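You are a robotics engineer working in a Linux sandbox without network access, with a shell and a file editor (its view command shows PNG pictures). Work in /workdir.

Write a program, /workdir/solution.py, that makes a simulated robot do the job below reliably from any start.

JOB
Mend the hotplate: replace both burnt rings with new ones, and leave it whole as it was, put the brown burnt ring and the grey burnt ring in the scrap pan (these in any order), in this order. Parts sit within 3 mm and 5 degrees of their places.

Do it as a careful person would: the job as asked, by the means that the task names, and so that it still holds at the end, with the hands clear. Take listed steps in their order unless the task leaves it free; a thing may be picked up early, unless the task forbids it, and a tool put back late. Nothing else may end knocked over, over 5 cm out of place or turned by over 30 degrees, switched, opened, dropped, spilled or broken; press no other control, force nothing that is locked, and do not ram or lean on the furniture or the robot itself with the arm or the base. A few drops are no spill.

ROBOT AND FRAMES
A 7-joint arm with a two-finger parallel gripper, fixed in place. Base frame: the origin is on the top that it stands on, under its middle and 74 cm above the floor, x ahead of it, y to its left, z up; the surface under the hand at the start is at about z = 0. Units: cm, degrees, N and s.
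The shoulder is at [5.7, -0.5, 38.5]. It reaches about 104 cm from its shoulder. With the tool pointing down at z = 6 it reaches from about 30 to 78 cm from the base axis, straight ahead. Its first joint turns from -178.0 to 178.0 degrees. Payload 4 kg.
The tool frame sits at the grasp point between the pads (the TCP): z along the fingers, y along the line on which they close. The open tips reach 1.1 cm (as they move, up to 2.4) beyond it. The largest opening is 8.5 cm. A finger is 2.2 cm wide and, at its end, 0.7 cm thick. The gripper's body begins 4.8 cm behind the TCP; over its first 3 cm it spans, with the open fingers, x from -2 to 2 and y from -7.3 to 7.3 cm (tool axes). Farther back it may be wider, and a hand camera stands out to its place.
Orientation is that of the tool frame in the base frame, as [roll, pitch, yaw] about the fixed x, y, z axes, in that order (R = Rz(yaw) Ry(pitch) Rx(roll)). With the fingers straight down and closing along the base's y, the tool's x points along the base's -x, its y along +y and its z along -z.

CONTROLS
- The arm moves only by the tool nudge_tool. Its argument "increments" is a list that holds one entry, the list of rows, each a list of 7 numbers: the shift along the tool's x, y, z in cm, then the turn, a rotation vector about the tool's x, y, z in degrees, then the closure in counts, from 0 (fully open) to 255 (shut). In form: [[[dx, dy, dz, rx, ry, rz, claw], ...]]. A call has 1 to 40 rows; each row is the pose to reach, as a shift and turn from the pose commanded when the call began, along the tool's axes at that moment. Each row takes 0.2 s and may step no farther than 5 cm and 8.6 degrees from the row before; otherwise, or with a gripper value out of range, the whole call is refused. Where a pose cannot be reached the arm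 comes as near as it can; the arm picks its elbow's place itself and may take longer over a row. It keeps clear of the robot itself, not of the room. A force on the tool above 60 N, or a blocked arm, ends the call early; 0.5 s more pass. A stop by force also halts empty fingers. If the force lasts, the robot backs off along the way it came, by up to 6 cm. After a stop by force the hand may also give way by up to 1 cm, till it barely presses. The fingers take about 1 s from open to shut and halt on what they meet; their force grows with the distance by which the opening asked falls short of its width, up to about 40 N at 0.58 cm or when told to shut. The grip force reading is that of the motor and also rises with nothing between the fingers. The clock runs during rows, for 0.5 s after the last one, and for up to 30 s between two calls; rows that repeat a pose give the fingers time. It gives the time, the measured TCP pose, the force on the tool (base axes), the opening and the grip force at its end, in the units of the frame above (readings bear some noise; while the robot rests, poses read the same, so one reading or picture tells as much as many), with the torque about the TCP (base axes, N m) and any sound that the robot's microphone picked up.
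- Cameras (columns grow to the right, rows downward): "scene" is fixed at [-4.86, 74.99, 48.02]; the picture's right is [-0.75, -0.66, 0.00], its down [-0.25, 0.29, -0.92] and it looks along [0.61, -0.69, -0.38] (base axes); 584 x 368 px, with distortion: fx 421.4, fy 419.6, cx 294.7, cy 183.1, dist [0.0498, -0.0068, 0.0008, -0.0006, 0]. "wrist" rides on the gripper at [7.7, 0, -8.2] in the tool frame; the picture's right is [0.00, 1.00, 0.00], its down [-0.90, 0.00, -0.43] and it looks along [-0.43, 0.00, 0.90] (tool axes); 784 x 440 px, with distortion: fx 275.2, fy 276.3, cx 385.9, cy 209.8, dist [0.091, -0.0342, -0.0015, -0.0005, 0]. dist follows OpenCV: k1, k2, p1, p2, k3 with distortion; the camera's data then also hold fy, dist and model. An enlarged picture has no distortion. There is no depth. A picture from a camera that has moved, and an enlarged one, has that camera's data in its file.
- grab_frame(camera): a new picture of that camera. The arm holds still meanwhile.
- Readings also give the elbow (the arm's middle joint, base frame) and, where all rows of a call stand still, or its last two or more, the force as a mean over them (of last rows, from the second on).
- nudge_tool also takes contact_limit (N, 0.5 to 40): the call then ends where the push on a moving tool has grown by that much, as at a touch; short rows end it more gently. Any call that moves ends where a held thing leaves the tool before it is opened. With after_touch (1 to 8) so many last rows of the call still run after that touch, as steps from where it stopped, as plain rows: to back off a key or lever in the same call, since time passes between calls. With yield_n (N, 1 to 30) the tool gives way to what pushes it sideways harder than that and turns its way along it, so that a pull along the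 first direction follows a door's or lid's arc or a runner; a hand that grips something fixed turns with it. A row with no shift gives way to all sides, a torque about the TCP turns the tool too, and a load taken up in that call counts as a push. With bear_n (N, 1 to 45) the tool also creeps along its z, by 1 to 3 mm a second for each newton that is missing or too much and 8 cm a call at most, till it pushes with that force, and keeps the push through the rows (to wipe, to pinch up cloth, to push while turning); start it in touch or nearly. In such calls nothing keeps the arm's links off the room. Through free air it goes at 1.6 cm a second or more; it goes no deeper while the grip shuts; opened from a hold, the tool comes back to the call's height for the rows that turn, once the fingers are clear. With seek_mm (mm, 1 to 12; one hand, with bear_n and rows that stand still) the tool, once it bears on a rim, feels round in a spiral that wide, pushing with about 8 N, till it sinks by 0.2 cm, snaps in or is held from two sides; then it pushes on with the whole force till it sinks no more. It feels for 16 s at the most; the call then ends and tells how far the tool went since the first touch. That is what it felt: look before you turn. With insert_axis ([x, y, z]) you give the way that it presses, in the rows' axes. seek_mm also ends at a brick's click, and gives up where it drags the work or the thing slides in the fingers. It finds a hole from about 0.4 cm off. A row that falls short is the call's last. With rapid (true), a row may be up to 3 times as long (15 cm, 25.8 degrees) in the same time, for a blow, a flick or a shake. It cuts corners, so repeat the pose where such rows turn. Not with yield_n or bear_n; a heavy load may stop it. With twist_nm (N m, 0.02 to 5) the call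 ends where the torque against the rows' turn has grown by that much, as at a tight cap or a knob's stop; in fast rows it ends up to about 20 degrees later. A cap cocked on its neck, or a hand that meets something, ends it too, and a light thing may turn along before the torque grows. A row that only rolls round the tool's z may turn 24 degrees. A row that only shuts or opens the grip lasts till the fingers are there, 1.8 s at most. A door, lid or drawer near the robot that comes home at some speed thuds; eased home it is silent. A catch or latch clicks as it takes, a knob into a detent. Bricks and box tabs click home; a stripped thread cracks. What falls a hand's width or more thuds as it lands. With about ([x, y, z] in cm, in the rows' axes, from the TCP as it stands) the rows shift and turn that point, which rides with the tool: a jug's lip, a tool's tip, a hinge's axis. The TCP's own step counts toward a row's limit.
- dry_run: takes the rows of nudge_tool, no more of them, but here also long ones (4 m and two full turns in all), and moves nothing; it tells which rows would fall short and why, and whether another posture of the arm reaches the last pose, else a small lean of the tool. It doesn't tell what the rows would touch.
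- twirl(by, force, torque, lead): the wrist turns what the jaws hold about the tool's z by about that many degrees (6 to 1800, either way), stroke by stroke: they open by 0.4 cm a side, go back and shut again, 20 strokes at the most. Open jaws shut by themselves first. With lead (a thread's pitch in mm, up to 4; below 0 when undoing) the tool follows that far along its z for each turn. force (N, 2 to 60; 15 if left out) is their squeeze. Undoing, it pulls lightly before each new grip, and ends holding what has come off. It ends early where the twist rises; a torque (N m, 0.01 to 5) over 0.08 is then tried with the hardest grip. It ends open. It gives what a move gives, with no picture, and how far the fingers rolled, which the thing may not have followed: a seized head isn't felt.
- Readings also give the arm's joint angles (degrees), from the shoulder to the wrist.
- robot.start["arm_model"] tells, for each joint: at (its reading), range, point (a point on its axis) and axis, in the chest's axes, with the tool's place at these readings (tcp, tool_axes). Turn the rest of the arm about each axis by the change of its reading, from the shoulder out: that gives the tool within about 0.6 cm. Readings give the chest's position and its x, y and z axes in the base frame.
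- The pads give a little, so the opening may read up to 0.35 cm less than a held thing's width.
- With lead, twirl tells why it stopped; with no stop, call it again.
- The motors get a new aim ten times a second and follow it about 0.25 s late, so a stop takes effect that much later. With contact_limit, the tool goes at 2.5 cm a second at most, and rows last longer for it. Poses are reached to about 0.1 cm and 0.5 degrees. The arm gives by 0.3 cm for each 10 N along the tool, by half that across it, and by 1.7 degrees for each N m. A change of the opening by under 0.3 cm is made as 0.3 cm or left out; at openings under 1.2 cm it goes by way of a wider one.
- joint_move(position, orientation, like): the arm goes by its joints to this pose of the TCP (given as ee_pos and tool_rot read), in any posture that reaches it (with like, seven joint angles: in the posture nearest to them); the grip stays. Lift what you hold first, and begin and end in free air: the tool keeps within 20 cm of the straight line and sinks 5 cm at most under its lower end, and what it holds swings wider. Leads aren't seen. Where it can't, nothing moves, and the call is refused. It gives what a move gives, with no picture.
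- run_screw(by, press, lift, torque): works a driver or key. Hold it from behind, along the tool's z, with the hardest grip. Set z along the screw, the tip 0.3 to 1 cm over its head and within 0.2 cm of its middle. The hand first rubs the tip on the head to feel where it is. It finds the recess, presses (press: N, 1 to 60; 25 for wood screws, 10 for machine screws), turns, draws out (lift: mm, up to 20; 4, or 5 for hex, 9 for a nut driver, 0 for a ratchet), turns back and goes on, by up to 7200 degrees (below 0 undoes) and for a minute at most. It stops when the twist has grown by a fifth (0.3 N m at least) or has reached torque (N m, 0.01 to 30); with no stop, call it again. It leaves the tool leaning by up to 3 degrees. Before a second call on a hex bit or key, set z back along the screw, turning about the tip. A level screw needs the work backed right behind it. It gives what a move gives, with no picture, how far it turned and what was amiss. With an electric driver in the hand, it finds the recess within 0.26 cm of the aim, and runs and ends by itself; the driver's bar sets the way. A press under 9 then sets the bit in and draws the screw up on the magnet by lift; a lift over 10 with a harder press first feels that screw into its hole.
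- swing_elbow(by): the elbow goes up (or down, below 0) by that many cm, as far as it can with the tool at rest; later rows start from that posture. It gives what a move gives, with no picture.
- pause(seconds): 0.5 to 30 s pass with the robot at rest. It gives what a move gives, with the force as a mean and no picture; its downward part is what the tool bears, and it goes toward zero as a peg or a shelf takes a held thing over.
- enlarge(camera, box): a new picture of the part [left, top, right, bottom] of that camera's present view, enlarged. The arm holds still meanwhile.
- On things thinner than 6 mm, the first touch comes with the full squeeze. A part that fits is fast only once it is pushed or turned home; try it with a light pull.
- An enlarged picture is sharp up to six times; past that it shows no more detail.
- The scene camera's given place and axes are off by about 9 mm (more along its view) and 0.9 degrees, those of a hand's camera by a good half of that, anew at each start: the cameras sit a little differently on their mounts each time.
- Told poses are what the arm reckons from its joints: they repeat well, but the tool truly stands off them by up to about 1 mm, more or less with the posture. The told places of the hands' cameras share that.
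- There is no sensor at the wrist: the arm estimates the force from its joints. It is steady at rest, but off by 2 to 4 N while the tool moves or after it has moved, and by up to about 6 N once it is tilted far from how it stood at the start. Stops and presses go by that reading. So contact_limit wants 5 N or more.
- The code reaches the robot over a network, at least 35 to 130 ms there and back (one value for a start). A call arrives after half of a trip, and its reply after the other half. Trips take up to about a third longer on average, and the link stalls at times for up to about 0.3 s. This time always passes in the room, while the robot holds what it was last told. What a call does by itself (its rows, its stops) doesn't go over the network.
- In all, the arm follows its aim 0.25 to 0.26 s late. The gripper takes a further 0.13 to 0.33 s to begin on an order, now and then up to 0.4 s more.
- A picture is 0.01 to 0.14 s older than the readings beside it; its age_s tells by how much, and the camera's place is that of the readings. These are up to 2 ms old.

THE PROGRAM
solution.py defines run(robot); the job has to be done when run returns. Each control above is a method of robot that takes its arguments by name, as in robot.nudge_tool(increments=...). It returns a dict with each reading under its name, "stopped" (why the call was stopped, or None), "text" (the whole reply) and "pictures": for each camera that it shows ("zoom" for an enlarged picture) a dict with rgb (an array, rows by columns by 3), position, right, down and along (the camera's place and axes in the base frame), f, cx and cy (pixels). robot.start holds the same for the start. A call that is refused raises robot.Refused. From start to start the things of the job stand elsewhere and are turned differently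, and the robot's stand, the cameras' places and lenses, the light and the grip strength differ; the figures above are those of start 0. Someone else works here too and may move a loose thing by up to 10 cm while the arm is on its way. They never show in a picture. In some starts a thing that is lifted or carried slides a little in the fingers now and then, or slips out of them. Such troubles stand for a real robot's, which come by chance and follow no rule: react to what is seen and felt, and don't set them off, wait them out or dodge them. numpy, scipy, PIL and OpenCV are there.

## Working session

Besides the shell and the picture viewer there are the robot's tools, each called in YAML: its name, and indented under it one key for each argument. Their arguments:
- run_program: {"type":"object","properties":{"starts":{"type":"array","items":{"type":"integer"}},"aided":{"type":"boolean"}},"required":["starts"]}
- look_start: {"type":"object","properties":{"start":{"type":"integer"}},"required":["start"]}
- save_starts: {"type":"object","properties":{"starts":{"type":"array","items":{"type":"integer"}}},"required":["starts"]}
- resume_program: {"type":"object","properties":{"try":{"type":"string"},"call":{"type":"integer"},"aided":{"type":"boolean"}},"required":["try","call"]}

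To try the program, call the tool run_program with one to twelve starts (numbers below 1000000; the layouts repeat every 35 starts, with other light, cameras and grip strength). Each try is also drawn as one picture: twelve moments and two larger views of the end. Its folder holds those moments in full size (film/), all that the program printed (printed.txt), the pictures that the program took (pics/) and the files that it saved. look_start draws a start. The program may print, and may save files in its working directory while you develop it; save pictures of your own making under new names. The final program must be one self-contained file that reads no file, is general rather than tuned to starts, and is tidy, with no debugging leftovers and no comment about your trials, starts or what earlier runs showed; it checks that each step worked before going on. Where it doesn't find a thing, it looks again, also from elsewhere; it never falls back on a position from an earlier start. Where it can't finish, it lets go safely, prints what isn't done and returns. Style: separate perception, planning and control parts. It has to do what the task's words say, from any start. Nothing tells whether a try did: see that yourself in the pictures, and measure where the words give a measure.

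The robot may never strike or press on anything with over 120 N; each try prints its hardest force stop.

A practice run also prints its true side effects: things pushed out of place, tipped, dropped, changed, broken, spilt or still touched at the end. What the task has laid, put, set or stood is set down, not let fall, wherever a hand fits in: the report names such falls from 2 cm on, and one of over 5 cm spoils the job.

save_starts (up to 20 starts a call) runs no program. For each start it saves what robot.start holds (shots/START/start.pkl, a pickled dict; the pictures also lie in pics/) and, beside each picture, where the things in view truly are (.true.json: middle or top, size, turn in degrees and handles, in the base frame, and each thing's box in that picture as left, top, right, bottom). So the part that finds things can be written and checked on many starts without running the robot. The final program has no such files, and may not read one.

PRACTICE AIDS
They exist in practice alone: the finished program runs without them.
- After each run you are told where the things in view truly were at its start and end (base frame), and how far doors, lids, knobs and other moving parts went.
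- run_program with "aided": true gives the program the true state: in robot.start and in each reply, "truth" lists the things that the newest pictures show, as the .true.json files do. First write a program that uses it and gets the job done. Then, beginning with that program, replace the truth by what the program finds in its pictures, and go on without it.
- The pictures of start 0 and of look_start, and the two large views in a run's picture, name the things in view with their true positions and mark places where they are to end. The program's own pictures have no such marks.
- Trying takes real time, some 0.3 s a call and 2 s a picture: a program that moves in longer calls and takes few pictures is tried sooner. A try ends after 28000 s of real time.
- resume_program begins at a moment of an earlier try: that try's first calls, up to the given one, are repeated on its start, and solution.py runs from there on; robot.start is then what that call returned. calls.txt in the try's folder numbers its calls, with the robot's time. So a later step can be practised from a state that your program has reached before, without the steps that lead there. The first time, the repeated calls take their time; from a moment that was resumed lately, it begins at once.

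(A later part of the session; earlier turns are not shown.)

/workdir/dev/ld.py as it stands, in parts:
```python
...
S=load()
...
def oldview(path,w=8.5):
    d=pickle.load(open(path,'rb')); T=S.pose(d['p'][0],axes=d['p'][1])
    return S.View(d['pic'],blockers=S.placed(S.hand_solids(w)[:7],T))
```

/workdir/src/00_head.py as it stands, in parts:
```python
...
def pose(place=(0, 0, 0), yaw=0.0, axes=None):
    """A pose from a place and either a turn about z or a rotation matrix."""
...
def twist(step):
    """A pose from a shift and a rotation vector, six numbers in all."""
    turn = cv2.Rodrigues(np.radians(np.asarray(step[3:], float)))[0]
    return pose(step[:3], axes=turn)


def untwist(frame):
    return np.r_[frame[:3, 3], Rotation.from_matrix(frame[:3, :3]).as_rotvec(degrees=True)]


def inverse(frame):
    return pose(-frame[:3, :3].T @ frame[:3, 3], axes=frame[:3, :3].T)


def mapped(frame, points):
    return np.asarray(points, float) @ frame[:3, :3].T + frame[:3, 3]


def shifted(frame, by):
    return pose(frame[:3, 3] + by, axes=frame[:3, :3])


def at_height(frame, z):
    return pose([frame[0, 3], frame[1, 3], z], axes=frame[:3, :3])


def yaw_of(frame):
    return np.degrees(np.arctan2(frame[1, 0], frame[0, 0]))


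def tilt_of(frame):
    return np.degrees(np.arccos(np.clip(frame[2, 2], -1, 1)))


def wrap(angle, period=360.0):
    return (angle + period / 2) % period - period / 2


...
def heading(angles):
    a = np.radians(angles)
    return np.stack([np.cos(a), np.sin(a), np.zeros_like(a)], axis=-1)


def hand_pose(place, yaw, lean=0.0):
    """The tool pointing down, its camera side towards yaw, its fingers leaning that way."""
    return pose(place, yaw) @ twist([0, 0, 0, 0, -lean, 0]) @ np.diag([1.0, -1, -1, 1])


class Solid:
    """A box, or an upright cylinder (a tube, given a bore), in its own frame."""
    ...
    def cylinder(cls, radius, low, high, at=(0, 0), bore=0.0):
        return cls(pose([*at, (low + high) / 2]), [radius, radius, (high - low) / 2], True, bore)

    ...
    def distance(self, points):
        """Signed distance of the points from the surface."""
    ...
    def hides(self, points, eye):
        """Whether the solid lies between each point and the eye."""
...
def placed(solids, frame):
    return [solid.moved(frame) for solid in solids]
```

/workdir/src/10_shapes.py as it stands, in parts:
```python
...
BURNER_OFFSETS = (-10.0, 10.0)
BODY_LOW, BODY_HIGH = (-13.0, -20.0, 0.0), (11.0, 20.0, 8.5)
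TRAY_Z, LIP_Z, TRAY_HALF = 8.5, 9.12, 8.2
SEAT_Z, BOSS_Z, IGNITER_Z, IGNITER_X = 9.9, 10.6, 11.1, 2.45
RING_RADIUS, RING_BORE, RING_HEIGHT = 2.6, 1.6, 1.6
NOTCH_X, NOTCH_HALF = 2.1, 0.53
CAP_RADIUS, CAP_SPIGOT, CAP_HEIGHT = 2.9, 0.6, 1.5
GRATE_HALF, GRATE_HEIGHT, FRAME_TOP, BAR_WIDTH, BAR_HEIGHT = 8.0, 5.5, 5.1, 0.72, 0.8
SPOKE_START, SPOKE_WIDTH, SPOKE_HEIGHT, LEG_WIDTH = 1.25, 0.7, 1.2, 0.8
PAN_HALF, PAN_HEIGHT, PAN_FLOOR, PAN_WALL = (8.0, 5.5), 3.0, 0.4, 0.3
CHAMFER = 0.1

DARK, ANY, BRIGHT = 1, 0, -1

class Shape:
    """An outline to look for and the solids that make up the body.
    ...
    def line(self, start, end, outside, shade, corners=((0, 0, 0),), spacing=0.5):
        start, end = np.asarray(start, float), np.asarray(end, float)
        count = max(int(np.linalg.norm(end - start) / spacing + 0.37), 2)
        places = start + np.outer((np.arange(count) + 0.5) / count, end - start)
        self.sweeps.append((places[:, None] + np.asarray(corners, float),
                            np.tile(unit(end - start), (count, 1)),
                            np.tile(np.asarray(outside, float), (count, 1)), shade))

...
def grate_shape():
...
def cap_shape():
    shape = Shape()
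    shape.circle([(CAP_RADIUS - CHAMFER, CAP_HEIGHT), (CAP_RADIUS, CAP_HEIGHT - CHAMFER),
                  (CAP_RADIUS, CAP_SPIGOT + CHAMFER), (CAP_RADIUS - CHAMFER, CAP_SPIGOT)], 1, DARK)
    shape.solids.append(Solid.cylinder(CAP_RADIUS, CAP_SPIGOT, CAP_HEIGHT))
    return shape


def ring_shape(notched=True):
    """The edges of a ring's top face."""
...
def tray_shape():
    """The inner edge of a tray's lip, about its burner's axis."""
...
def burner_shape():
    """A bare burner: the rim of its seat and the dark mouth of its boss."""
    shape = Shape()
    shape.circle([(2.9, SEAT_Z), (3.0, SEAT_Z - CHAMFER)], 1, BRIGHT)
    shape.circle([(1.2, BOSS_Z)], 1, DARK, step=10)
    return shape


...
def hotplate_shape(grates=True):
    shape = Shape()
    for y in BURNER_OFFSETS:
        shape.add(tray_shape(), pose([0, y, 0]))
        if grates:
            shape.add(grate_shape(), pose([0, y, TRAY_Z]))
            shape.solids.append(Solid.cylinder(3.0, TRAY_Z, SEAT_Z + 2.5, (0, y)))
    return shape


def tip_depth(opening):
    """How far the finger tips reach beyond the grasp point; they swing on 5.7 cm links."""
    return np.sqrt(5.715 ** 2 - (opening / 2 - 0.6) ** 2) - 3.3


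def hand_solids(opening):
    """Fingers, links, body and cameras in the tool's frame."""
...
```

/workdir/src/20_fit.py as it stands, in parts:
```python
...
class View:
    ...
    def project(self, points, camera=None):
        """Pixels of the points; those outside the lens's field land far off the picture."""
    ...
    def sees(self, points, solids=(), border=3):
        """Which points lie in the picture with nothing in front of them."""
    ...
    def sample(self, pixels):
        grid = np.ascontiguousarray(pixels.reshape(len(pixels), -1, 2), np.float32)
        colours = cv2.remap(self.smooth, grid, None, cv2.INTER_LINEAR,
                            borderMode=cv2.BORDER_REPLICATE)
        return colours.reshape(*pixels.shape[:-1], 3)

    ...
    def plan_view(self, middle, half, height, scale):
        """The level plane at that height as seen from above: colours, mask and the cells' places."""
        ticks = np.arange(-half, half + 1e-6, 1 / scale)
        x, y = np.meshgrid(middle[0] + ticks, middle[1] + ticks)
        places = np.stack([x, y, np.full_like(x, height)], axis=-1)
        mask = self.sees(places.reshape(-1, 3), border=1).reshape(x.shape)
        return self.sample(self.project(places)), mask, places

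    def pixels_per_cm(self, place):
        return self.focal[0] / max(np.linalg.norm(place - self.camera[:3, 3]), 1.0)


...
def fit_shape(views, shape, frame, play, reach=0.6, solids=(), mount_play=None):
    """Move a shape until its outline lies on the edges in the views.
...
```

View /workdir/pics/m1.png

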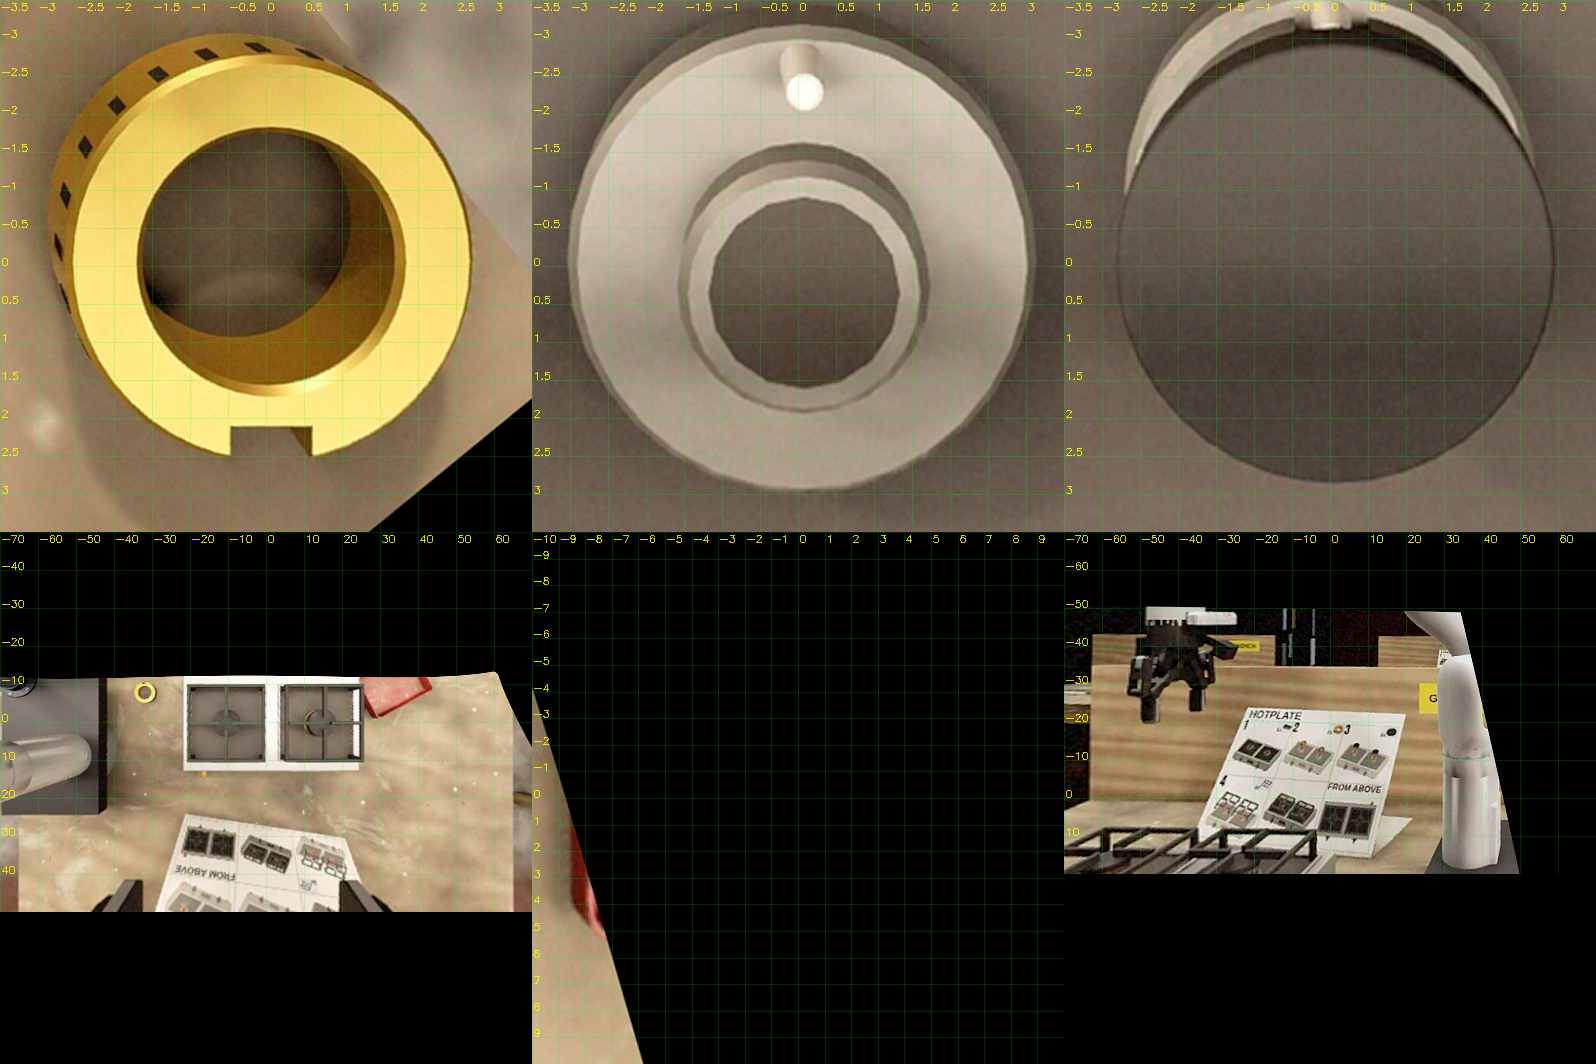

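```bash
cd /workdir/src; python3 - <<'E'
p='10_shapes.py'; s=open(p).read()
s=s.replace("SEAT_Z, BOSS_Z, IGNITER_Z, IGNITER_X = 9.9, 10.6, 11.1, 2.45","SEAT_RADIUS, SEAT_Z, BOSS_RADIUS, BOSS_Z = 3.1, 9.9, 1.6, 10.6\nIGNITER_X, IGNITER_RADIUS, IGNITER_Z = 2.65, 0.27, 11.1")
s=s.replace("= 2.6, 1.6, 1.6","= 2.6, 1.7, 1.6").replace("NOTCH_X, NOTCH_HALF = 2.1, 0.53","NOTCH_X, NOTCH_HALF = 2.15, 0.54")
s=s.replace("[(2.9, SEAT_Z), (3.0, SEAT_Z - CHAMFER)]","[(SEAT_RADIUS - 0.15, SEAT_Z), (SEAT_RADIUS - 0.1, SEAT_Z - 0.05)]").replace("[(1.2, BOSS_Z)]","[(1.22, BOSS_Z)]")
s=s.replace("Solid.cylinder(3.0, TRAY_Z, SEAT_Z + 2.5, (0, y))","Solid.cylinder(CAP_RADIUS, TRAY_Z, CAP_SEAT_Z + CAP_HEIGHT, (0, y))")
s=s.replace("GRATE_HALF, GRATE_HEIGHT,","CAP_SEAT_Z = SEAT_Z + RING_HEIGHT - CAP_SPIGOT\nGRATE_HALF, GRATE_HEIGHT,",1)
s=s.replace("PAN_HALF, PAN","STACKED_Z = TRAY_Z + 0.9\nPAN_HALF, PAN",1)
s=s.replace('''def tip_depth(opening):''','''def pan_shape():
    """The pan's rim and walls."""
    shape = Shape()
    for along, across, length, width in ((X, Y, *PAN_HALF), (Y, X, *PAN_HALF[::-1])):
        for out in (across, -across):
            shape.line(width * out - (length - 1.2) * along, width * out + (length - 1.2) * along,
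                       out, ANY, corners=(0.2 * Z, PAN_HEIGHT * Z))
            shape.solids.append(Solid.box(width * out - length * along, (width - PAN_WALL) * out
                                          + length * along + PAN_HEIGHT * Z))
    return shape


def hotplate_solids():
    """Body, knobs, lips and burners, and a guard for the leaflet and the board behind them."""
    solids = [Solid.box(BODY_LOW, BODY_HIGH),
              Solid(twist([-22.5, 0, 12.5, 0, -25, 0]), [2.0, 45.0, 15.0]),
              Solid.box([-60, -70, 0], [-44, 70, 37])]
    for y in BURNER_OFFSETS:
        lip = [Solid.box([TRAY_HALF, -TRAY_HALF - 0.5, TRAY_Z], [TRAY_HALF + 0.5, TRAY_HALF, LIP_Z])]
        for yaw in range(0, 360, 90):
            solids += placed(lip, pose([0, y, 0], yaw))
        solids += [Solid.box([BODY_HIGH[0], y - 2.2, 2.3], [BODY_HIGH[0] + 3.2, y + 2.2, 6.7]),
                   Solid.cylinder(SEAT_RADIUS, TRAY_Z, SEAT_Z, (0, y)),
                   Solid.cylinder(BOSS_RADIUS, SEAT_Z, BOSS_Z, (0, y)),
                   Solid.cylinder(IGNITER_RADIUS, SEAT_Z, IGNITER_Z, (IGNITER_X, y))]
    return solids


def stand_solids():
    """The robot's foot, plate, post and column."""
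    return [Solid.cylinder(10.5, 0, 6.5), Solid.box([-10, -16, 6], [12.3, 20, 10.3]),
            Solid.cylinder(3.2, 10, 130, (-5.5, 14.5)), Solid.cylinder(5.5, 10, 45, (6, 0))]


def tip_depth(opening):''')
s=s.rstrip()+'''


# A kind of part: its shape and bulk, the opening of the fingers on it and on the way to it,
# the height of the finger tips over its underside, and the turn after which it looks the same.
Kind = namedtuple("Kind", "name shape solids width opening tip period")

RING_SOLIDS = [Solid.cylinder(RING_RADIUS, 0, RING_HEIGHT, bore=RING_BORE)]
NEW_RING = Kind("new ring", ring_shape(), RING_SOLIDS, 5.2, 7.0, 0.3, 360)
BURNT_RING = NEW_RING._replace(name="burnt ring")
CAP = Kind("cap", cap_shape(), cap_shape().solids, 5.8, 7.4, 0.3, 0)
GRATE = Kind("grate", grate_shape(), grate_shape().solids, 3.17, 5.5, 4.35, 90)
PLAIN_RING, PAN, TRAY, BURNER = ring_shape(False), pan_shape(), tray_shape(), burner_shape()


'''
open(p,'w').write(s)
E
cat > 30_find.py <<'E'
# ----------------------------------------------------------------------------
# Perception: finding things
# ----------------------------------------------------------------------------

def brightness(colours):
    return np.log(colours.mean(axis=-1) + 8)


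def redness(colours):
    return np.log((colours[..., 0] + 8) / (colours[..., 1] + 8))


def yellowness(colours):
    return np.log((colours[..., 1] + 8) / (colours[..., 2] + 8))


def peaks(score, spacing, least, count):
    """The cells of the highest separate peaks, best first."""
    top = cv2.dilate(score, np.ones((2 * spacing + 1, 2 * spacing + 1), np.uint8))
    rows, columns = np.nonzero((score >= top) & (score > least))
    order = np.argsort(-score[rows, columns])[:count]
    return list(zip(rows[order], columns[order]))


def match_pattern(view, middle, half, height, feature, pattern, radius):
    """The poses on the bench at which a pattern of high (1) and low (-1) values fits best."""
    scale = 1.5
    colours, mask, places = view.plan_view(middle, half, height, scale)
    mask = mask.astype(np.float32)
    image = feature(colours).astype(np.float32) * mask
    ticks = np.arange(-int(radius * scale), int(radius * scale) + 1) / scale
    x, y = np.meshgrid(ticks, ticks)
    best, best_yaw = np.full(mask.shape, -1, np.float32), np.zeros(mask.shape)

    def total(values, kernel):
        return cv2.filter2D(values, -1, kernel, borderType=cv2.BORDER_CONSTANT)

    for yaw in range(0, 180, 5):
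        c, s, _ = heading(yaw)
        signs = pattern(c * x + s * y, c * y - s * x).astype(np.float32)
        area = np.abs(signs)
        count = np.maximum(total(mask, area), 1)
        mean, mean_sign = total(image, area) / count, total(mask, signs) / count
        spread = np.maximum(total(image * image, area) / count - mean ** 2, 0) + 0.01
        score = (total(image, signs) / count - mean * mean_sign) / np.sqrt(
            spread * np.maximum(1 - mean_sign ** 2, 0.2))
        score *= np.clip(count / area.sum() / 0.8, 0, 1) ** 2
        best_yaw[score > best] = yaw
        best = np.maximum(best, score)
    return [(float(best[cell]), pose([*places[cell][:2], 0], best_yaw[cell]))
            for cell in peaks(best, int(6 * scale), 0.4, 3)]


def hotplate_pattern(x, y):
    """Two dark trays in a bright top."""
    from_tray = np.maximum(np.abs(x), np.abs(np.abs(y) - BURNER_OFFSETS[1]))
    top = (np.abs(x) < BODY_HIGH[0]) & (np.abs(y) < BODY_HIGH[1])
    return 1.0 * (top & (from_tray > TRAY_HALF + 0.3)) - (from_tray < TRAY_HALF - 0.7)


def pan_pattern(x, y):
    """A red oblong with nothing red round it."""
    outside = np.maximum(np.abs(x) - PAN_HALF[0], np.abs(y) - PAN_HALF[1])
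    return 1.0 * (outside < 0) - ((outside > 1) & (outside < 4))


def find_hotplate(view, middle, half):
    """The hotplate's rough pose, which may be wrong by a half turn, or None."""
    shape = hotplate_shape()
    fits = [fit_shape([view], shape, frame, [2, 2, 0, 0, 0, 4], reach=2.0)
            for score, frame in match_pattern(view, middle, half, LIP_Z, brightness,
                                              hotplate_pattern, 24) if score > 0.45]
    fits = [fit for fit in fits if fit.support > 0.5 and fit.seen > 0.3]
    return max(fits, key=lambda fit: fit.support).pose if fits else None


def face_front(views, hotplate):
    """Of a pose and its half turn, the one that has the broad steel margin at the back."""
    shape, scores = hotplate_shape(), []
    strip = np.array([[x, y, TRAY_Z] for x in (-11.7, -12.3) for y in range(-17, 18)])
    steel = strip + 2.0 * X
    options = [hotplate, hotplate @ pose(yaw=180)]
    for frame in options:
        solids, misses = placed(shape.solids, frame), []
        for view in views:
            both = view.sees(mapped(frame, strip), solids) & view.sees(mapped(frame, steel), solids)
            if both.any():
                outer, inner = (view.colours(mapped(frame, p[both])) for p in (strip, steel))
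                misses.append(np.abs(np.log((outer + 8) / (inner + 8))).max(axis=1))
        scores.append(np.median(np.concatenate(misses)) if misses else 0.2)
    return options[int(np.argmin(scores))]


def find_pan(view, middle, half, solids=()):
    """The pose of the scrap pan, or None."""
    for score, frame in match_pattern(view, middle, half, PAN_HEIGHT / 2, redness, pan_pattern, 16):
        fit = fit_shape([view], PAN, frame, [1, 1, 0, 0, 0, 5], reach=1.5, solids=solids)
        if score > 0.55 and fit.support > 0.65 and fit.seen > 0.4:
            return fit.pose
    return None


def find_circles(view, middle, half, height, radii, solids=()):
    """The likeliest places at that height for concentric circles of these radii."""
    scale = float(np.clip(view.pixels_per_cm(np.r_[middle[:2], height]), 4, 6))
    colours, mask, places = view.plan_view(middle, half, height, scale)
    image = cv2.GaussianBlur(np.sqrt(colours + 6), (0, 0), 0.6)
    gx, gy = cv2.Sobel(image, -1, 1, 0) / 8, cv2.Sobel(image, -1, 0, 1) / 8
    xx, yy, xy = (gx * gx).mean(axis=2), (gy * gy).mean(axis=2), (gx * gy).mean(axis=2)
    gain = cv2.erode(mask.astype(np.uint8), None) / (xx + yy + 0.15 ** 2)
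    ticks = np.arange(-int(3.5 * scale), int(3.5 * scale) + 1) / scale
    x, y = np.meshgrid(ticks, ticks)
    band = sum(np.exp(-((np.hypot(x, y) - radius) / 0.15) ** 2) for radius in radii)
    angle = 2 * np.arctan2(y, x)
    score = sum(cv2.filter2D((gain * part).astype(np.float32), -1, band * wave / band.sum(),
                             borderType=cv2.BORDER_CONSTANT)
                for part, wave in ((xx - yy, np.cos(angle)), (2 * xy, np.sin(angle))))
    found = [places[cell] for cell in peaks(score, int(1.5 * scale), 0.25, 8)]
    return [place for place in found if view.sees(place[None], solids)[0]]


def notch_angle(views, frame, solids=()):
    """The turn from a ring's x to its notch, and how clearly the notch stands out."""
    angles = np.arange(0, 360, 2)
    marks = []
    for view in views:
        def band(radius):
            points = mapped(frame, radius * heading(angles) + RING_HEIGHT * Z)
            colours = np.sqrt(view.sample(view.project(points)) + 6)
            colours[~view.sees(points, solids)] = np.nan
            return sum(np.roll(colours, k, axis=0) for k in (-1, 0, 1)) / 3
        rim, face = (band(NOTCH_X + 0.13) + band(NOTCH_X + 0.25)) / 2, band(NOTCH_X - 0.17)
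        step = np.nan_to_num(np.linalg.norm(rim - face, axis=1))
        inside = sum(np.roll(step, k) for k in range(-5, 6)) / 11
        beside = sum(np.roll(step, k) + np.roll(step, -k) for k in range(9, 14)) / 10
        marks.append(inside - beside)
    mark = np.mean(marks, axis=0)
    return float(angles[mark.argmax()]), float(mark.max())


def fit_part(views, kind, frame, play, reach, solids=()):
    """Fit a part near a pose; a ring's turn is then taken from its notch."""
    play = np.array(play, float)
    if kind is GRATE:
        return fit_shape(views, kind.shape, frame, play, reach, solids)
    play[5] = 0
    fit = fit_shape(views, CAP.shape if kind is CAP else PLAIN_RING, frame, play, reach, solids)
    if kind is not NEW_RING or fit.support < 0.5:
        return fit
    turn, _ = notch_angle(views, fit.pose, solids)
    play[5] = 5
    return fit_shape(views, kind.shape, fit.pose @ pose(yaw=turn), play, 0.1, solids)


def round_kind(view, frame, solids=()):
    """Which kind of round part a fitted pose shows, by the colours of its top, or None."""
    def colours(radius, z):
        return view.colours(mapped(frame, radius * heading(np.arange(0, 360, 10)) + z * Z), solids)
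    face = colours(2.1, RING_HEIGHT)
    if len(face) < 8:
        return None
    face = np.median(face, axis=0)
    brass = yellowness(face) > 0.55 and yellowness(face) > 1.4 * redness(face)
    return NEW_RING if brass else BURNT_RING


def is_sound(kind, fit):
    return fit.support > (0.55 if kind is GRATE else 0.7) and fit.seen > 0.35


def find_round(view, kind, middle, half, level, solids=()):
    """The poses of the rings or caps of that kind that lie on a level, within a square."""
    top, radii = ((CAP_HEIGHT, [CAP_RADIUS]) if kind is CAP
                  else (RING_HEIGHT, [RING_RADIUS, RING_BORE + CHAMFER]))
    found = []
    for place in find_circles(view, middle, half, level + top - 0.05, radii, solids):
        fit = fit_part([view], kind, pose([*place[:2], level]), [0.5, 0.5, 0, 0, 0, 0], 0.4, solids)
        if is_sound(kind, fit) and (kind is CAP or round_kind(view, fit.pose, solids) is kind):
            found.append(fit.pose)
    return found


def bench_share(views, place, radius, solids):
    """How much of a disc at the bench's height has the bench's wood colour in some view."""
    ticks = np.linspace(-radius, radius, 11)
    points = np.array([[place[0] + x, place[1] + y, 0] for x in ticks for y in ticks
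                       if np.hypot(x, y) <= radius])
    wood, other = np.zeros(len(points), bool), np.zeros(len(points), bool)
    for view, colour in views:
        free = view.sees(points, solids)
        if free.any():
            seen = view.sample(view.project(points[free]))
            like = ((np.abs(yellowness(seen) - yellowness(colour)) < 0.13)
                    & (np.abs(redness(seen) - redness(colour)) < 0.2))
            wood[free] |= like
            other[free] |= ~like
    return float(wood.mean())


def bench_colour(view, hotplate, solids):
    """The usual colour of the bench beside the hotplate, or None where too little shows."""
    points = np.array([[x, y, 0] for x in range(-12, 19, 2) for y in range(-40, 41, 2)
                       if x > 13 or abs(y) > 22])
    colours = view.colours(mapped(hotplate, points), solids)
    return np.median(colours, axis=0) if len(colours) > 20 else None


E
cat > 40_plan.py <<'E'
# ----------------------------------------------------------------------------
# Planning: what stands where, grasps, viewpoints and paths
# ----------------------------------------------------------------------------

FULL_OPENING = 8.5
RELEASE_GAP = 0.8
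HOVER, BACK_OFF = 2.5, 6.0


class Part:
    """A loose part, and its pose when last seen or set down."""

    def __init__(self, kind, frame):
        self.kind, self.pose = kind, frame


class Layout:
    """All that is known to stand on the bench."""

    def __init__(self):
        self.hotplate, self.pan, self.parts = None, None, []

    def add(self, kind, frame):
        self.parts.append(Part(kind, frame))
        return self.parts[-1]

    def solids(self, without=None, pan=True):
        solids = stand_solids()
        if self.hotplate is not None:
            solids += placed(hotplate_solids(), self.hotplate)
        if pan and self.pan is not None:
            solids += placed(PAN.solids, self.pan)
        for part in self.parts:
            if part is not without and part.pose is not None:
                solids += placed(part.kind.solids, part.pose)
        return solids

    def seat(self, burner, height):
        return self.hotplate @ pose([0, BURNER_OFFSETS[burner], height])

    def over_hotplate(self, frame, margin=0.0):
        x, y, _ = mapped(inverse(self.hotplate), frame[:3, 3])
        return BODY_LOW[0] - margin < x < BODY_HIGH[0] + margin and abs(y) < BODY_HIGH[1] + margin

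    def in_pan(self, frame):
        x, y, z = mapped(inverse(self.pan), frame[:3, 3])
        return abs(x) < PAN_HALF[0] - 2 and abs(y) < PAN_HALF[1] - 2 and z < 1.5

    def level_at(self, frame):
        """The height of the open surface under a place."""
        if self.over_hotplate(frame):
            return TRAY_Z
        return PAN_FLOOR if self.pan is not None and self.in_pan(at_height(frame, 0)) else 0.0


def surface_points(solid, spacing):
    ticks = [np.linspace(-h, h, max(int(np.ceil(2 * h / spacing)) + 1, 2)) for h in solid.half]
    if solid.is_round:
        rim = solid.half[0] * heading(np.linspace(0, 360, 3 * len(ticks[0]), endpoint=False))
        points = np.concatenate([rim + z * Z for z in ticks[2]])
    else:
        points = np.array(list(itertools.product(*ticks)))
        points = points[np.isclose(np.abs(points), solid.half).any(axis=1)]
    return mapped(solid.frame, points)


class Body:
    """Points on the hand and on what it holds, each with the gap that it has to keep."""

    def __init__(self, openings, held=(), held_gap=0.0):
        points, gaps = [], []
        for opening in openings:
            hand = np.concatenate([surface_points(solid, 0.4 if solid.frame[2, 3] > -2 else 1.5)
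                                   for solid in hand_solids(opening)])
            points.append(hand)
            gaps.append(np.clip(0.08 * (tip_depth(opening) - hand[:, 2]), 0, 1.5) + 0.12)
        for solid in held:
            points.append(surface_points(solid, 0.6))
            gaps.append(np.full(len(points[-1]), held_gap))
        self.points, self.gaps = np.concatenate(points), np.concatenate(gaps)

    def clearance(self, tool, solids):
        """By how much the body keeps its gaps from the bench and the solids, up to 3 cm."""
        points = mapped(tool, self.points)
        least = min((points[:, 2] - self.gaps).min(), 3.0)
        low, high = points.min(axis=0) - 4, points.max(axis=0) + 4
        for solid in solids:
            extent = np.abs(solid.frame[:3, :3]) @ solid.half
            if least > -0.5 and ((solid.frame[:3, 3] + extent > low)
                                 & (solid.frame[:3, 3] - extent < high)).all():
                near = (np.abs(points - solid.frame[:3, 3]) < extent + 4).all(axis=1)
                if near.any():
                    least = min(least, (solid.distance(points[near]) - self.gaps[near]).min())
        return least


class Reach:
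    """A quick measure of how well the arm reaches a pose, from the lengths of its links."""

    def __init__(self, start):
        model = start["arm_model"]
        points = np.array(model["point"]) + start["chest position"]
        self.shoulder = np.r_[points[0, :2], points[1, 2]]
        upper, lower = (np.linalg.norm(points[i] - points[i + 2]) for i in (1, 3))
        self.hand = np.linalg.norm(np.array(model["point"][5]) - model["tcp"])
        self.near, self.far = (np.sqrt(upper ** 2 + lower ** 2 + 2 * upper * lower * np.cos(bend))
                               for bend in np.radians(model["range"][3][::-1]))

    def wrist(self, tool):
        return tool[:3, 3] - self.hand * tool[:3, 2] - self.shoulder

    def bearing(self, tool):
        x, y, _ = self.wrist(tool)
        return np.degrees(np.arctan2(y, x))

    def roll(self, tool):
        """About the last joint's angle: 0 with the camera on the side away from the robot."""
        return wrap(hand_yaw(tool) - self.bearing(tool))

    def strain(self, tool):
        """0 for an easy pose, more near the arm's limits, infinite beyond them."""
        wrist = self.wrist(tool)
        span, roll = np.linalg.norm(wrist), abs(self.roll(tool))
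        slack = min(span - self.near, self.far - span, np.linalg.norm(wrist[:2]) - 18)
        if slack < 0.8 or roll > 155:
            return np.inf
        return max(4 - slack, 0) + max(roll - 100, 0) / 25


def hand_yaw(tool):
    """The direction of the hand's camera side, whatever its lean."""
    return np.degrees(np.arctan2(tool[0, 1], -tool[1, 1]))


def hand_lean(tool):
    return np.degrees(np.arcsin(np.clip(tool[2, 0], -1, 1)))


def hover_over(tool):
    return shifted(tool, HOVER * Z)


def stand_off(tool):
    """Where the hand comes from and goes to: up a little, then back along its fingers."""
    return shifted(tool, HOVER * Z - BACK_OFF * tool[:3, 2])


def grasps(kind, frame):
    """Tool poses that would grip a part, each with a cost for its awkwardness.

    A grate is gripped in the angles between its spokes, which centres it.  A round part is
    gripped across its middle, from any side and with the hand leaning as need be.
    """
    depth = tip_depth(kind.width)
    if kind is GRATE:
        for yaw, higher in itertools.product(range(45, 360, 90), (0, 0.2, 0.42)):
            yield 5 * higher, frame @ hand_pose((kind.tip + higher + depth) * Z, yaw)
        return
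    middle = mapped(frame, 0.8 * Z) - 0.8 * Z
    for yaw, lean, higher in itertools.product(yaw_of(frame) + np.arange(0, 360, 15),
                                               (0, 10, 20, 30, 38, 45, 52, 58, -10, -20, -30, -36),
                                               (0, 0.5)):
        sine = np.sin(np.radians(lean))
        tool = hand_pose(middle + 0.8 * sine * heading(yaw)
                         + (kind.tip + higher + 1.1 * abs(sine)) * Z, yaw, lean)
        cost = abs(lean) / 12 + 6 * higher
        if kind is NEW_RING:
            cost += 1.5 * np.sin(np.radians(yaw - yaw_of(frame))) ** 4
        if tilt_of(frame) > 4:
            cost += 10 * abs(tool[:3, 1] @ frame[:3, 2])
        yield cost, shifted(tool, -depth * tool[:3, 2])


def viewpoints(target, distance, reach, solids, now):
    """Tool poses from which the hand's camera sees a place well, handiest first."""
    options = []
    for yaw, lean, farther in itertools.product(hand_yaw(now) + np.arange(0, 360, 30),
                                                (0, 15, 30, 45, -15, -30), (1.0, 1.5)):
        tool = hand_pose(target, yaw, lean)
        tool = shifted(tool, -farther * distance * tool[:3, 2])
        turn = abs(reach.roll(tool) - reach.roll(now))
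        options.append((reach.strain(tool) + abs(lean - 5) / 15 + turn / 90 + 3 * farther, tool))
    body = Body([FULL_OPENING])
    around = np.vstack([target, target + 3 * heading(np.arange(0, 360, 60))])
    for cost, tool in sorted(options, key=lambda option: option[0]):
        eye = mapped(tool, CAMERA_PLACE)
        if (np.isfinite(cost) and body.clearance(tool, solids) > 1.5
                and not any(solid.hides(around, eye).any() for solid in solids
                            if solid.half.min() > 1.5 and solid.distance(around).min() > 0.3)):
            yield tool


def sweep(start, end, reach, arc=False):
    """Poses at small steps from one tool pose to another, turning the way that the wrist can."""
    turn = (reach.roll(end) - reach.roll(start) + reach.bearing(end) - reach.bearing(start))
    if abs(wrap(turn)) < 20:
        turn = wrap(turn)
    rest = untwist(inverse(start) @ pose(yaw=-turn) @ end)[3:]
    a, b = start[:3, 3] - reach.shoulder, end[:3, 3] - reach.shoulder
    bearings, radii = [np.degrees(np.arctan2(p[1], p[0])) for p in (a, b)], [
        np.linalg.norm(p[:2]) for p in (a, b)]
    count = int(max(np.linalg.norm(b - a) * (1.5 if arc else 1) / 0.5,
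                    (abs(turn) + np.linalg.norm(rest)) / 1.5, 1))
    path = []
    for t in np.linspace(0, 1, count + 1)[1:]:
        place = a + t * (b - a)
        if arc:
            place = (np.interp(t, (0, 1), radii) * heading(np.interp(t, (0, 1), bearings))
                     + place[2] * Z)
        axes = pose(yaw=t * turn) @ start @ twist(np.r_[0, 0, 0, t * rest])
        path.append(pose(place + reach.shoulder, axes=axes[:3, :3]))
    return path


def routes(start, end, body, solids, reach):
    """Paths that keep clear of everything, lowest first: up, across and down."""
    gap = min(1.0, body.clearance(start, solids) - 0.1, body.clearance(end, solids) - 0.1)
    low, high = sorted((start[2, 3], end[2, 3]))
    for height in [low] + [high + rise for rise in (0, 2, 4, 7, 10, 14, 19, 25, 32)]:
        up, down = (at_height(tool, max(height, tool[2, 3])) for tool in (start, end))
        for arc in (False, True):
            path = sweep(start, up, reach) + sweep(up, down, reach, arc) + sweep(down, end, reach)
            if all(body.clearance(tool, solids) > gap for tool in path[len(path) // 2::-3]
                   + path[len(path) // 2::3]):
                yield path


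E
python3 - <<'E'
p='/workdir/src/10_shapes.py'; s=open(p).read()
s=s.replace("CHAMFER = 0.1\n","CHAMFER = 0.1\nCAMERA_PLACE = (7.7, 0.0, -8.2)\n")
open(p,'w').write(s)
E
cd ../dev; cat > t6.py <<'E'
from ld import *
import time
np.set_printoptions(suppress=True,linewidth=150)
for s in (0,13,18):
  for n in ('o0','o1'):
    v=oldview(f'../runs/007_start{s}/{n}.pkl'); t=time.time()
    print(s,n,[(round(a,2),S.untwist(b)[[0,1,5]].round(1)) for a,b in S.match_pattern(v,(45,0),60,S.LIP_Z,S.brightness,S.hotplate_pattern,24)])
    H=S.find_hotplate(v,(45,0),60); print('  H',None if H is None else S.untwist(H)[[0,1,5]].round(1),time.time()-t); t=time.time()
    P=S.find_pan(v,(45,0),60); print('  P',None if P is None else S.untwist(P)[[0,1,5]].round(1),time.time()-t); t=time.time()
    print('  R',[S.untwist(p)[[0,1,5]].round(1) for p in S.find_round(v,S.NEW_RING,(45,0),60,0)],time.time()-t)
    if H is not None: print('  front',S.yaw_of(S.face_front([v],H)))
E
python3 t6.py
```

```text
0 o0 [(0.82, array([50.3,  7.3, 90. ])), (0.51, array([31.7,  6.7, 95. ])), (0.49, array([ 41.7,  17.3, 175. ]))]
  H [50.3  6.9 89.9] 1.072169542312622
  P [82.2 15.9 26.4] 0.4152960777282715
  R [array([ 26.9,  26.9, -38.9])] 0.7298226356506348
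  front -90.10056152376582
0 o1 [(0.81, array([49.7,  6.7, 90. ])), (0.45, array([ 39.7,  -4. , 175. ])), (0.45, array([59.7, -3.3,  0. ]))]
  H None 0.9543402194976807
  P None 0.35978055000305176
  R [array([19. , 14.2, 92.8])] 0.6921486854553223
13 o0 [(0.82, array([ 47. , -23.3,  45. ])), (0.59, array([ 33. , -10.7,  50. ])), (0.55, array([ 33.7, -24. , 135. ]))]
  H None 0.9757452011108398
  P None 0.43330883979797363
  R [array([  48. ,   -1.3, -143.4])] 0.6753659248352051
13 o1 [(0.73, array([ 47. , -23.3,  45. ])), (0.46, array([-1.7,  1.3,  5. ])), (0.46, array([ 47.7, -10. , 135. ]))]
  H [ 47.4 -22.6  45. ] 1.026836633682251
  P None 0.3974273204803467
  R [] 0.6460387706756592
  front 44.99784667303082
18 o0 [(0.8, array([39.7, 12.7, 90. ])), (0.58, array([ 99. ,  -1.3, 175. ])), (0.55, array([59.7, 12.7, 90. ]))]
  H [39.7 12.5 89.6] 0.9880242347717285
  P None 0.45006823539733887
  R [array([33.4, 31.2, 70.2])] 0.7561042308807373
  front -90.42027063226843
18 o1 [(0.65, array([41., 12., 90.])), (0.49, array([31. ,  2.7,  5. ])), (0.47, array([ 55.7, -44.7, 105. ]))]
  H [40.5 12.3 89.7] 0.9705228805541992
  P None 0.4203982353210449
  R [] 0.8244764804840088
  front -90.29500395449413
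```

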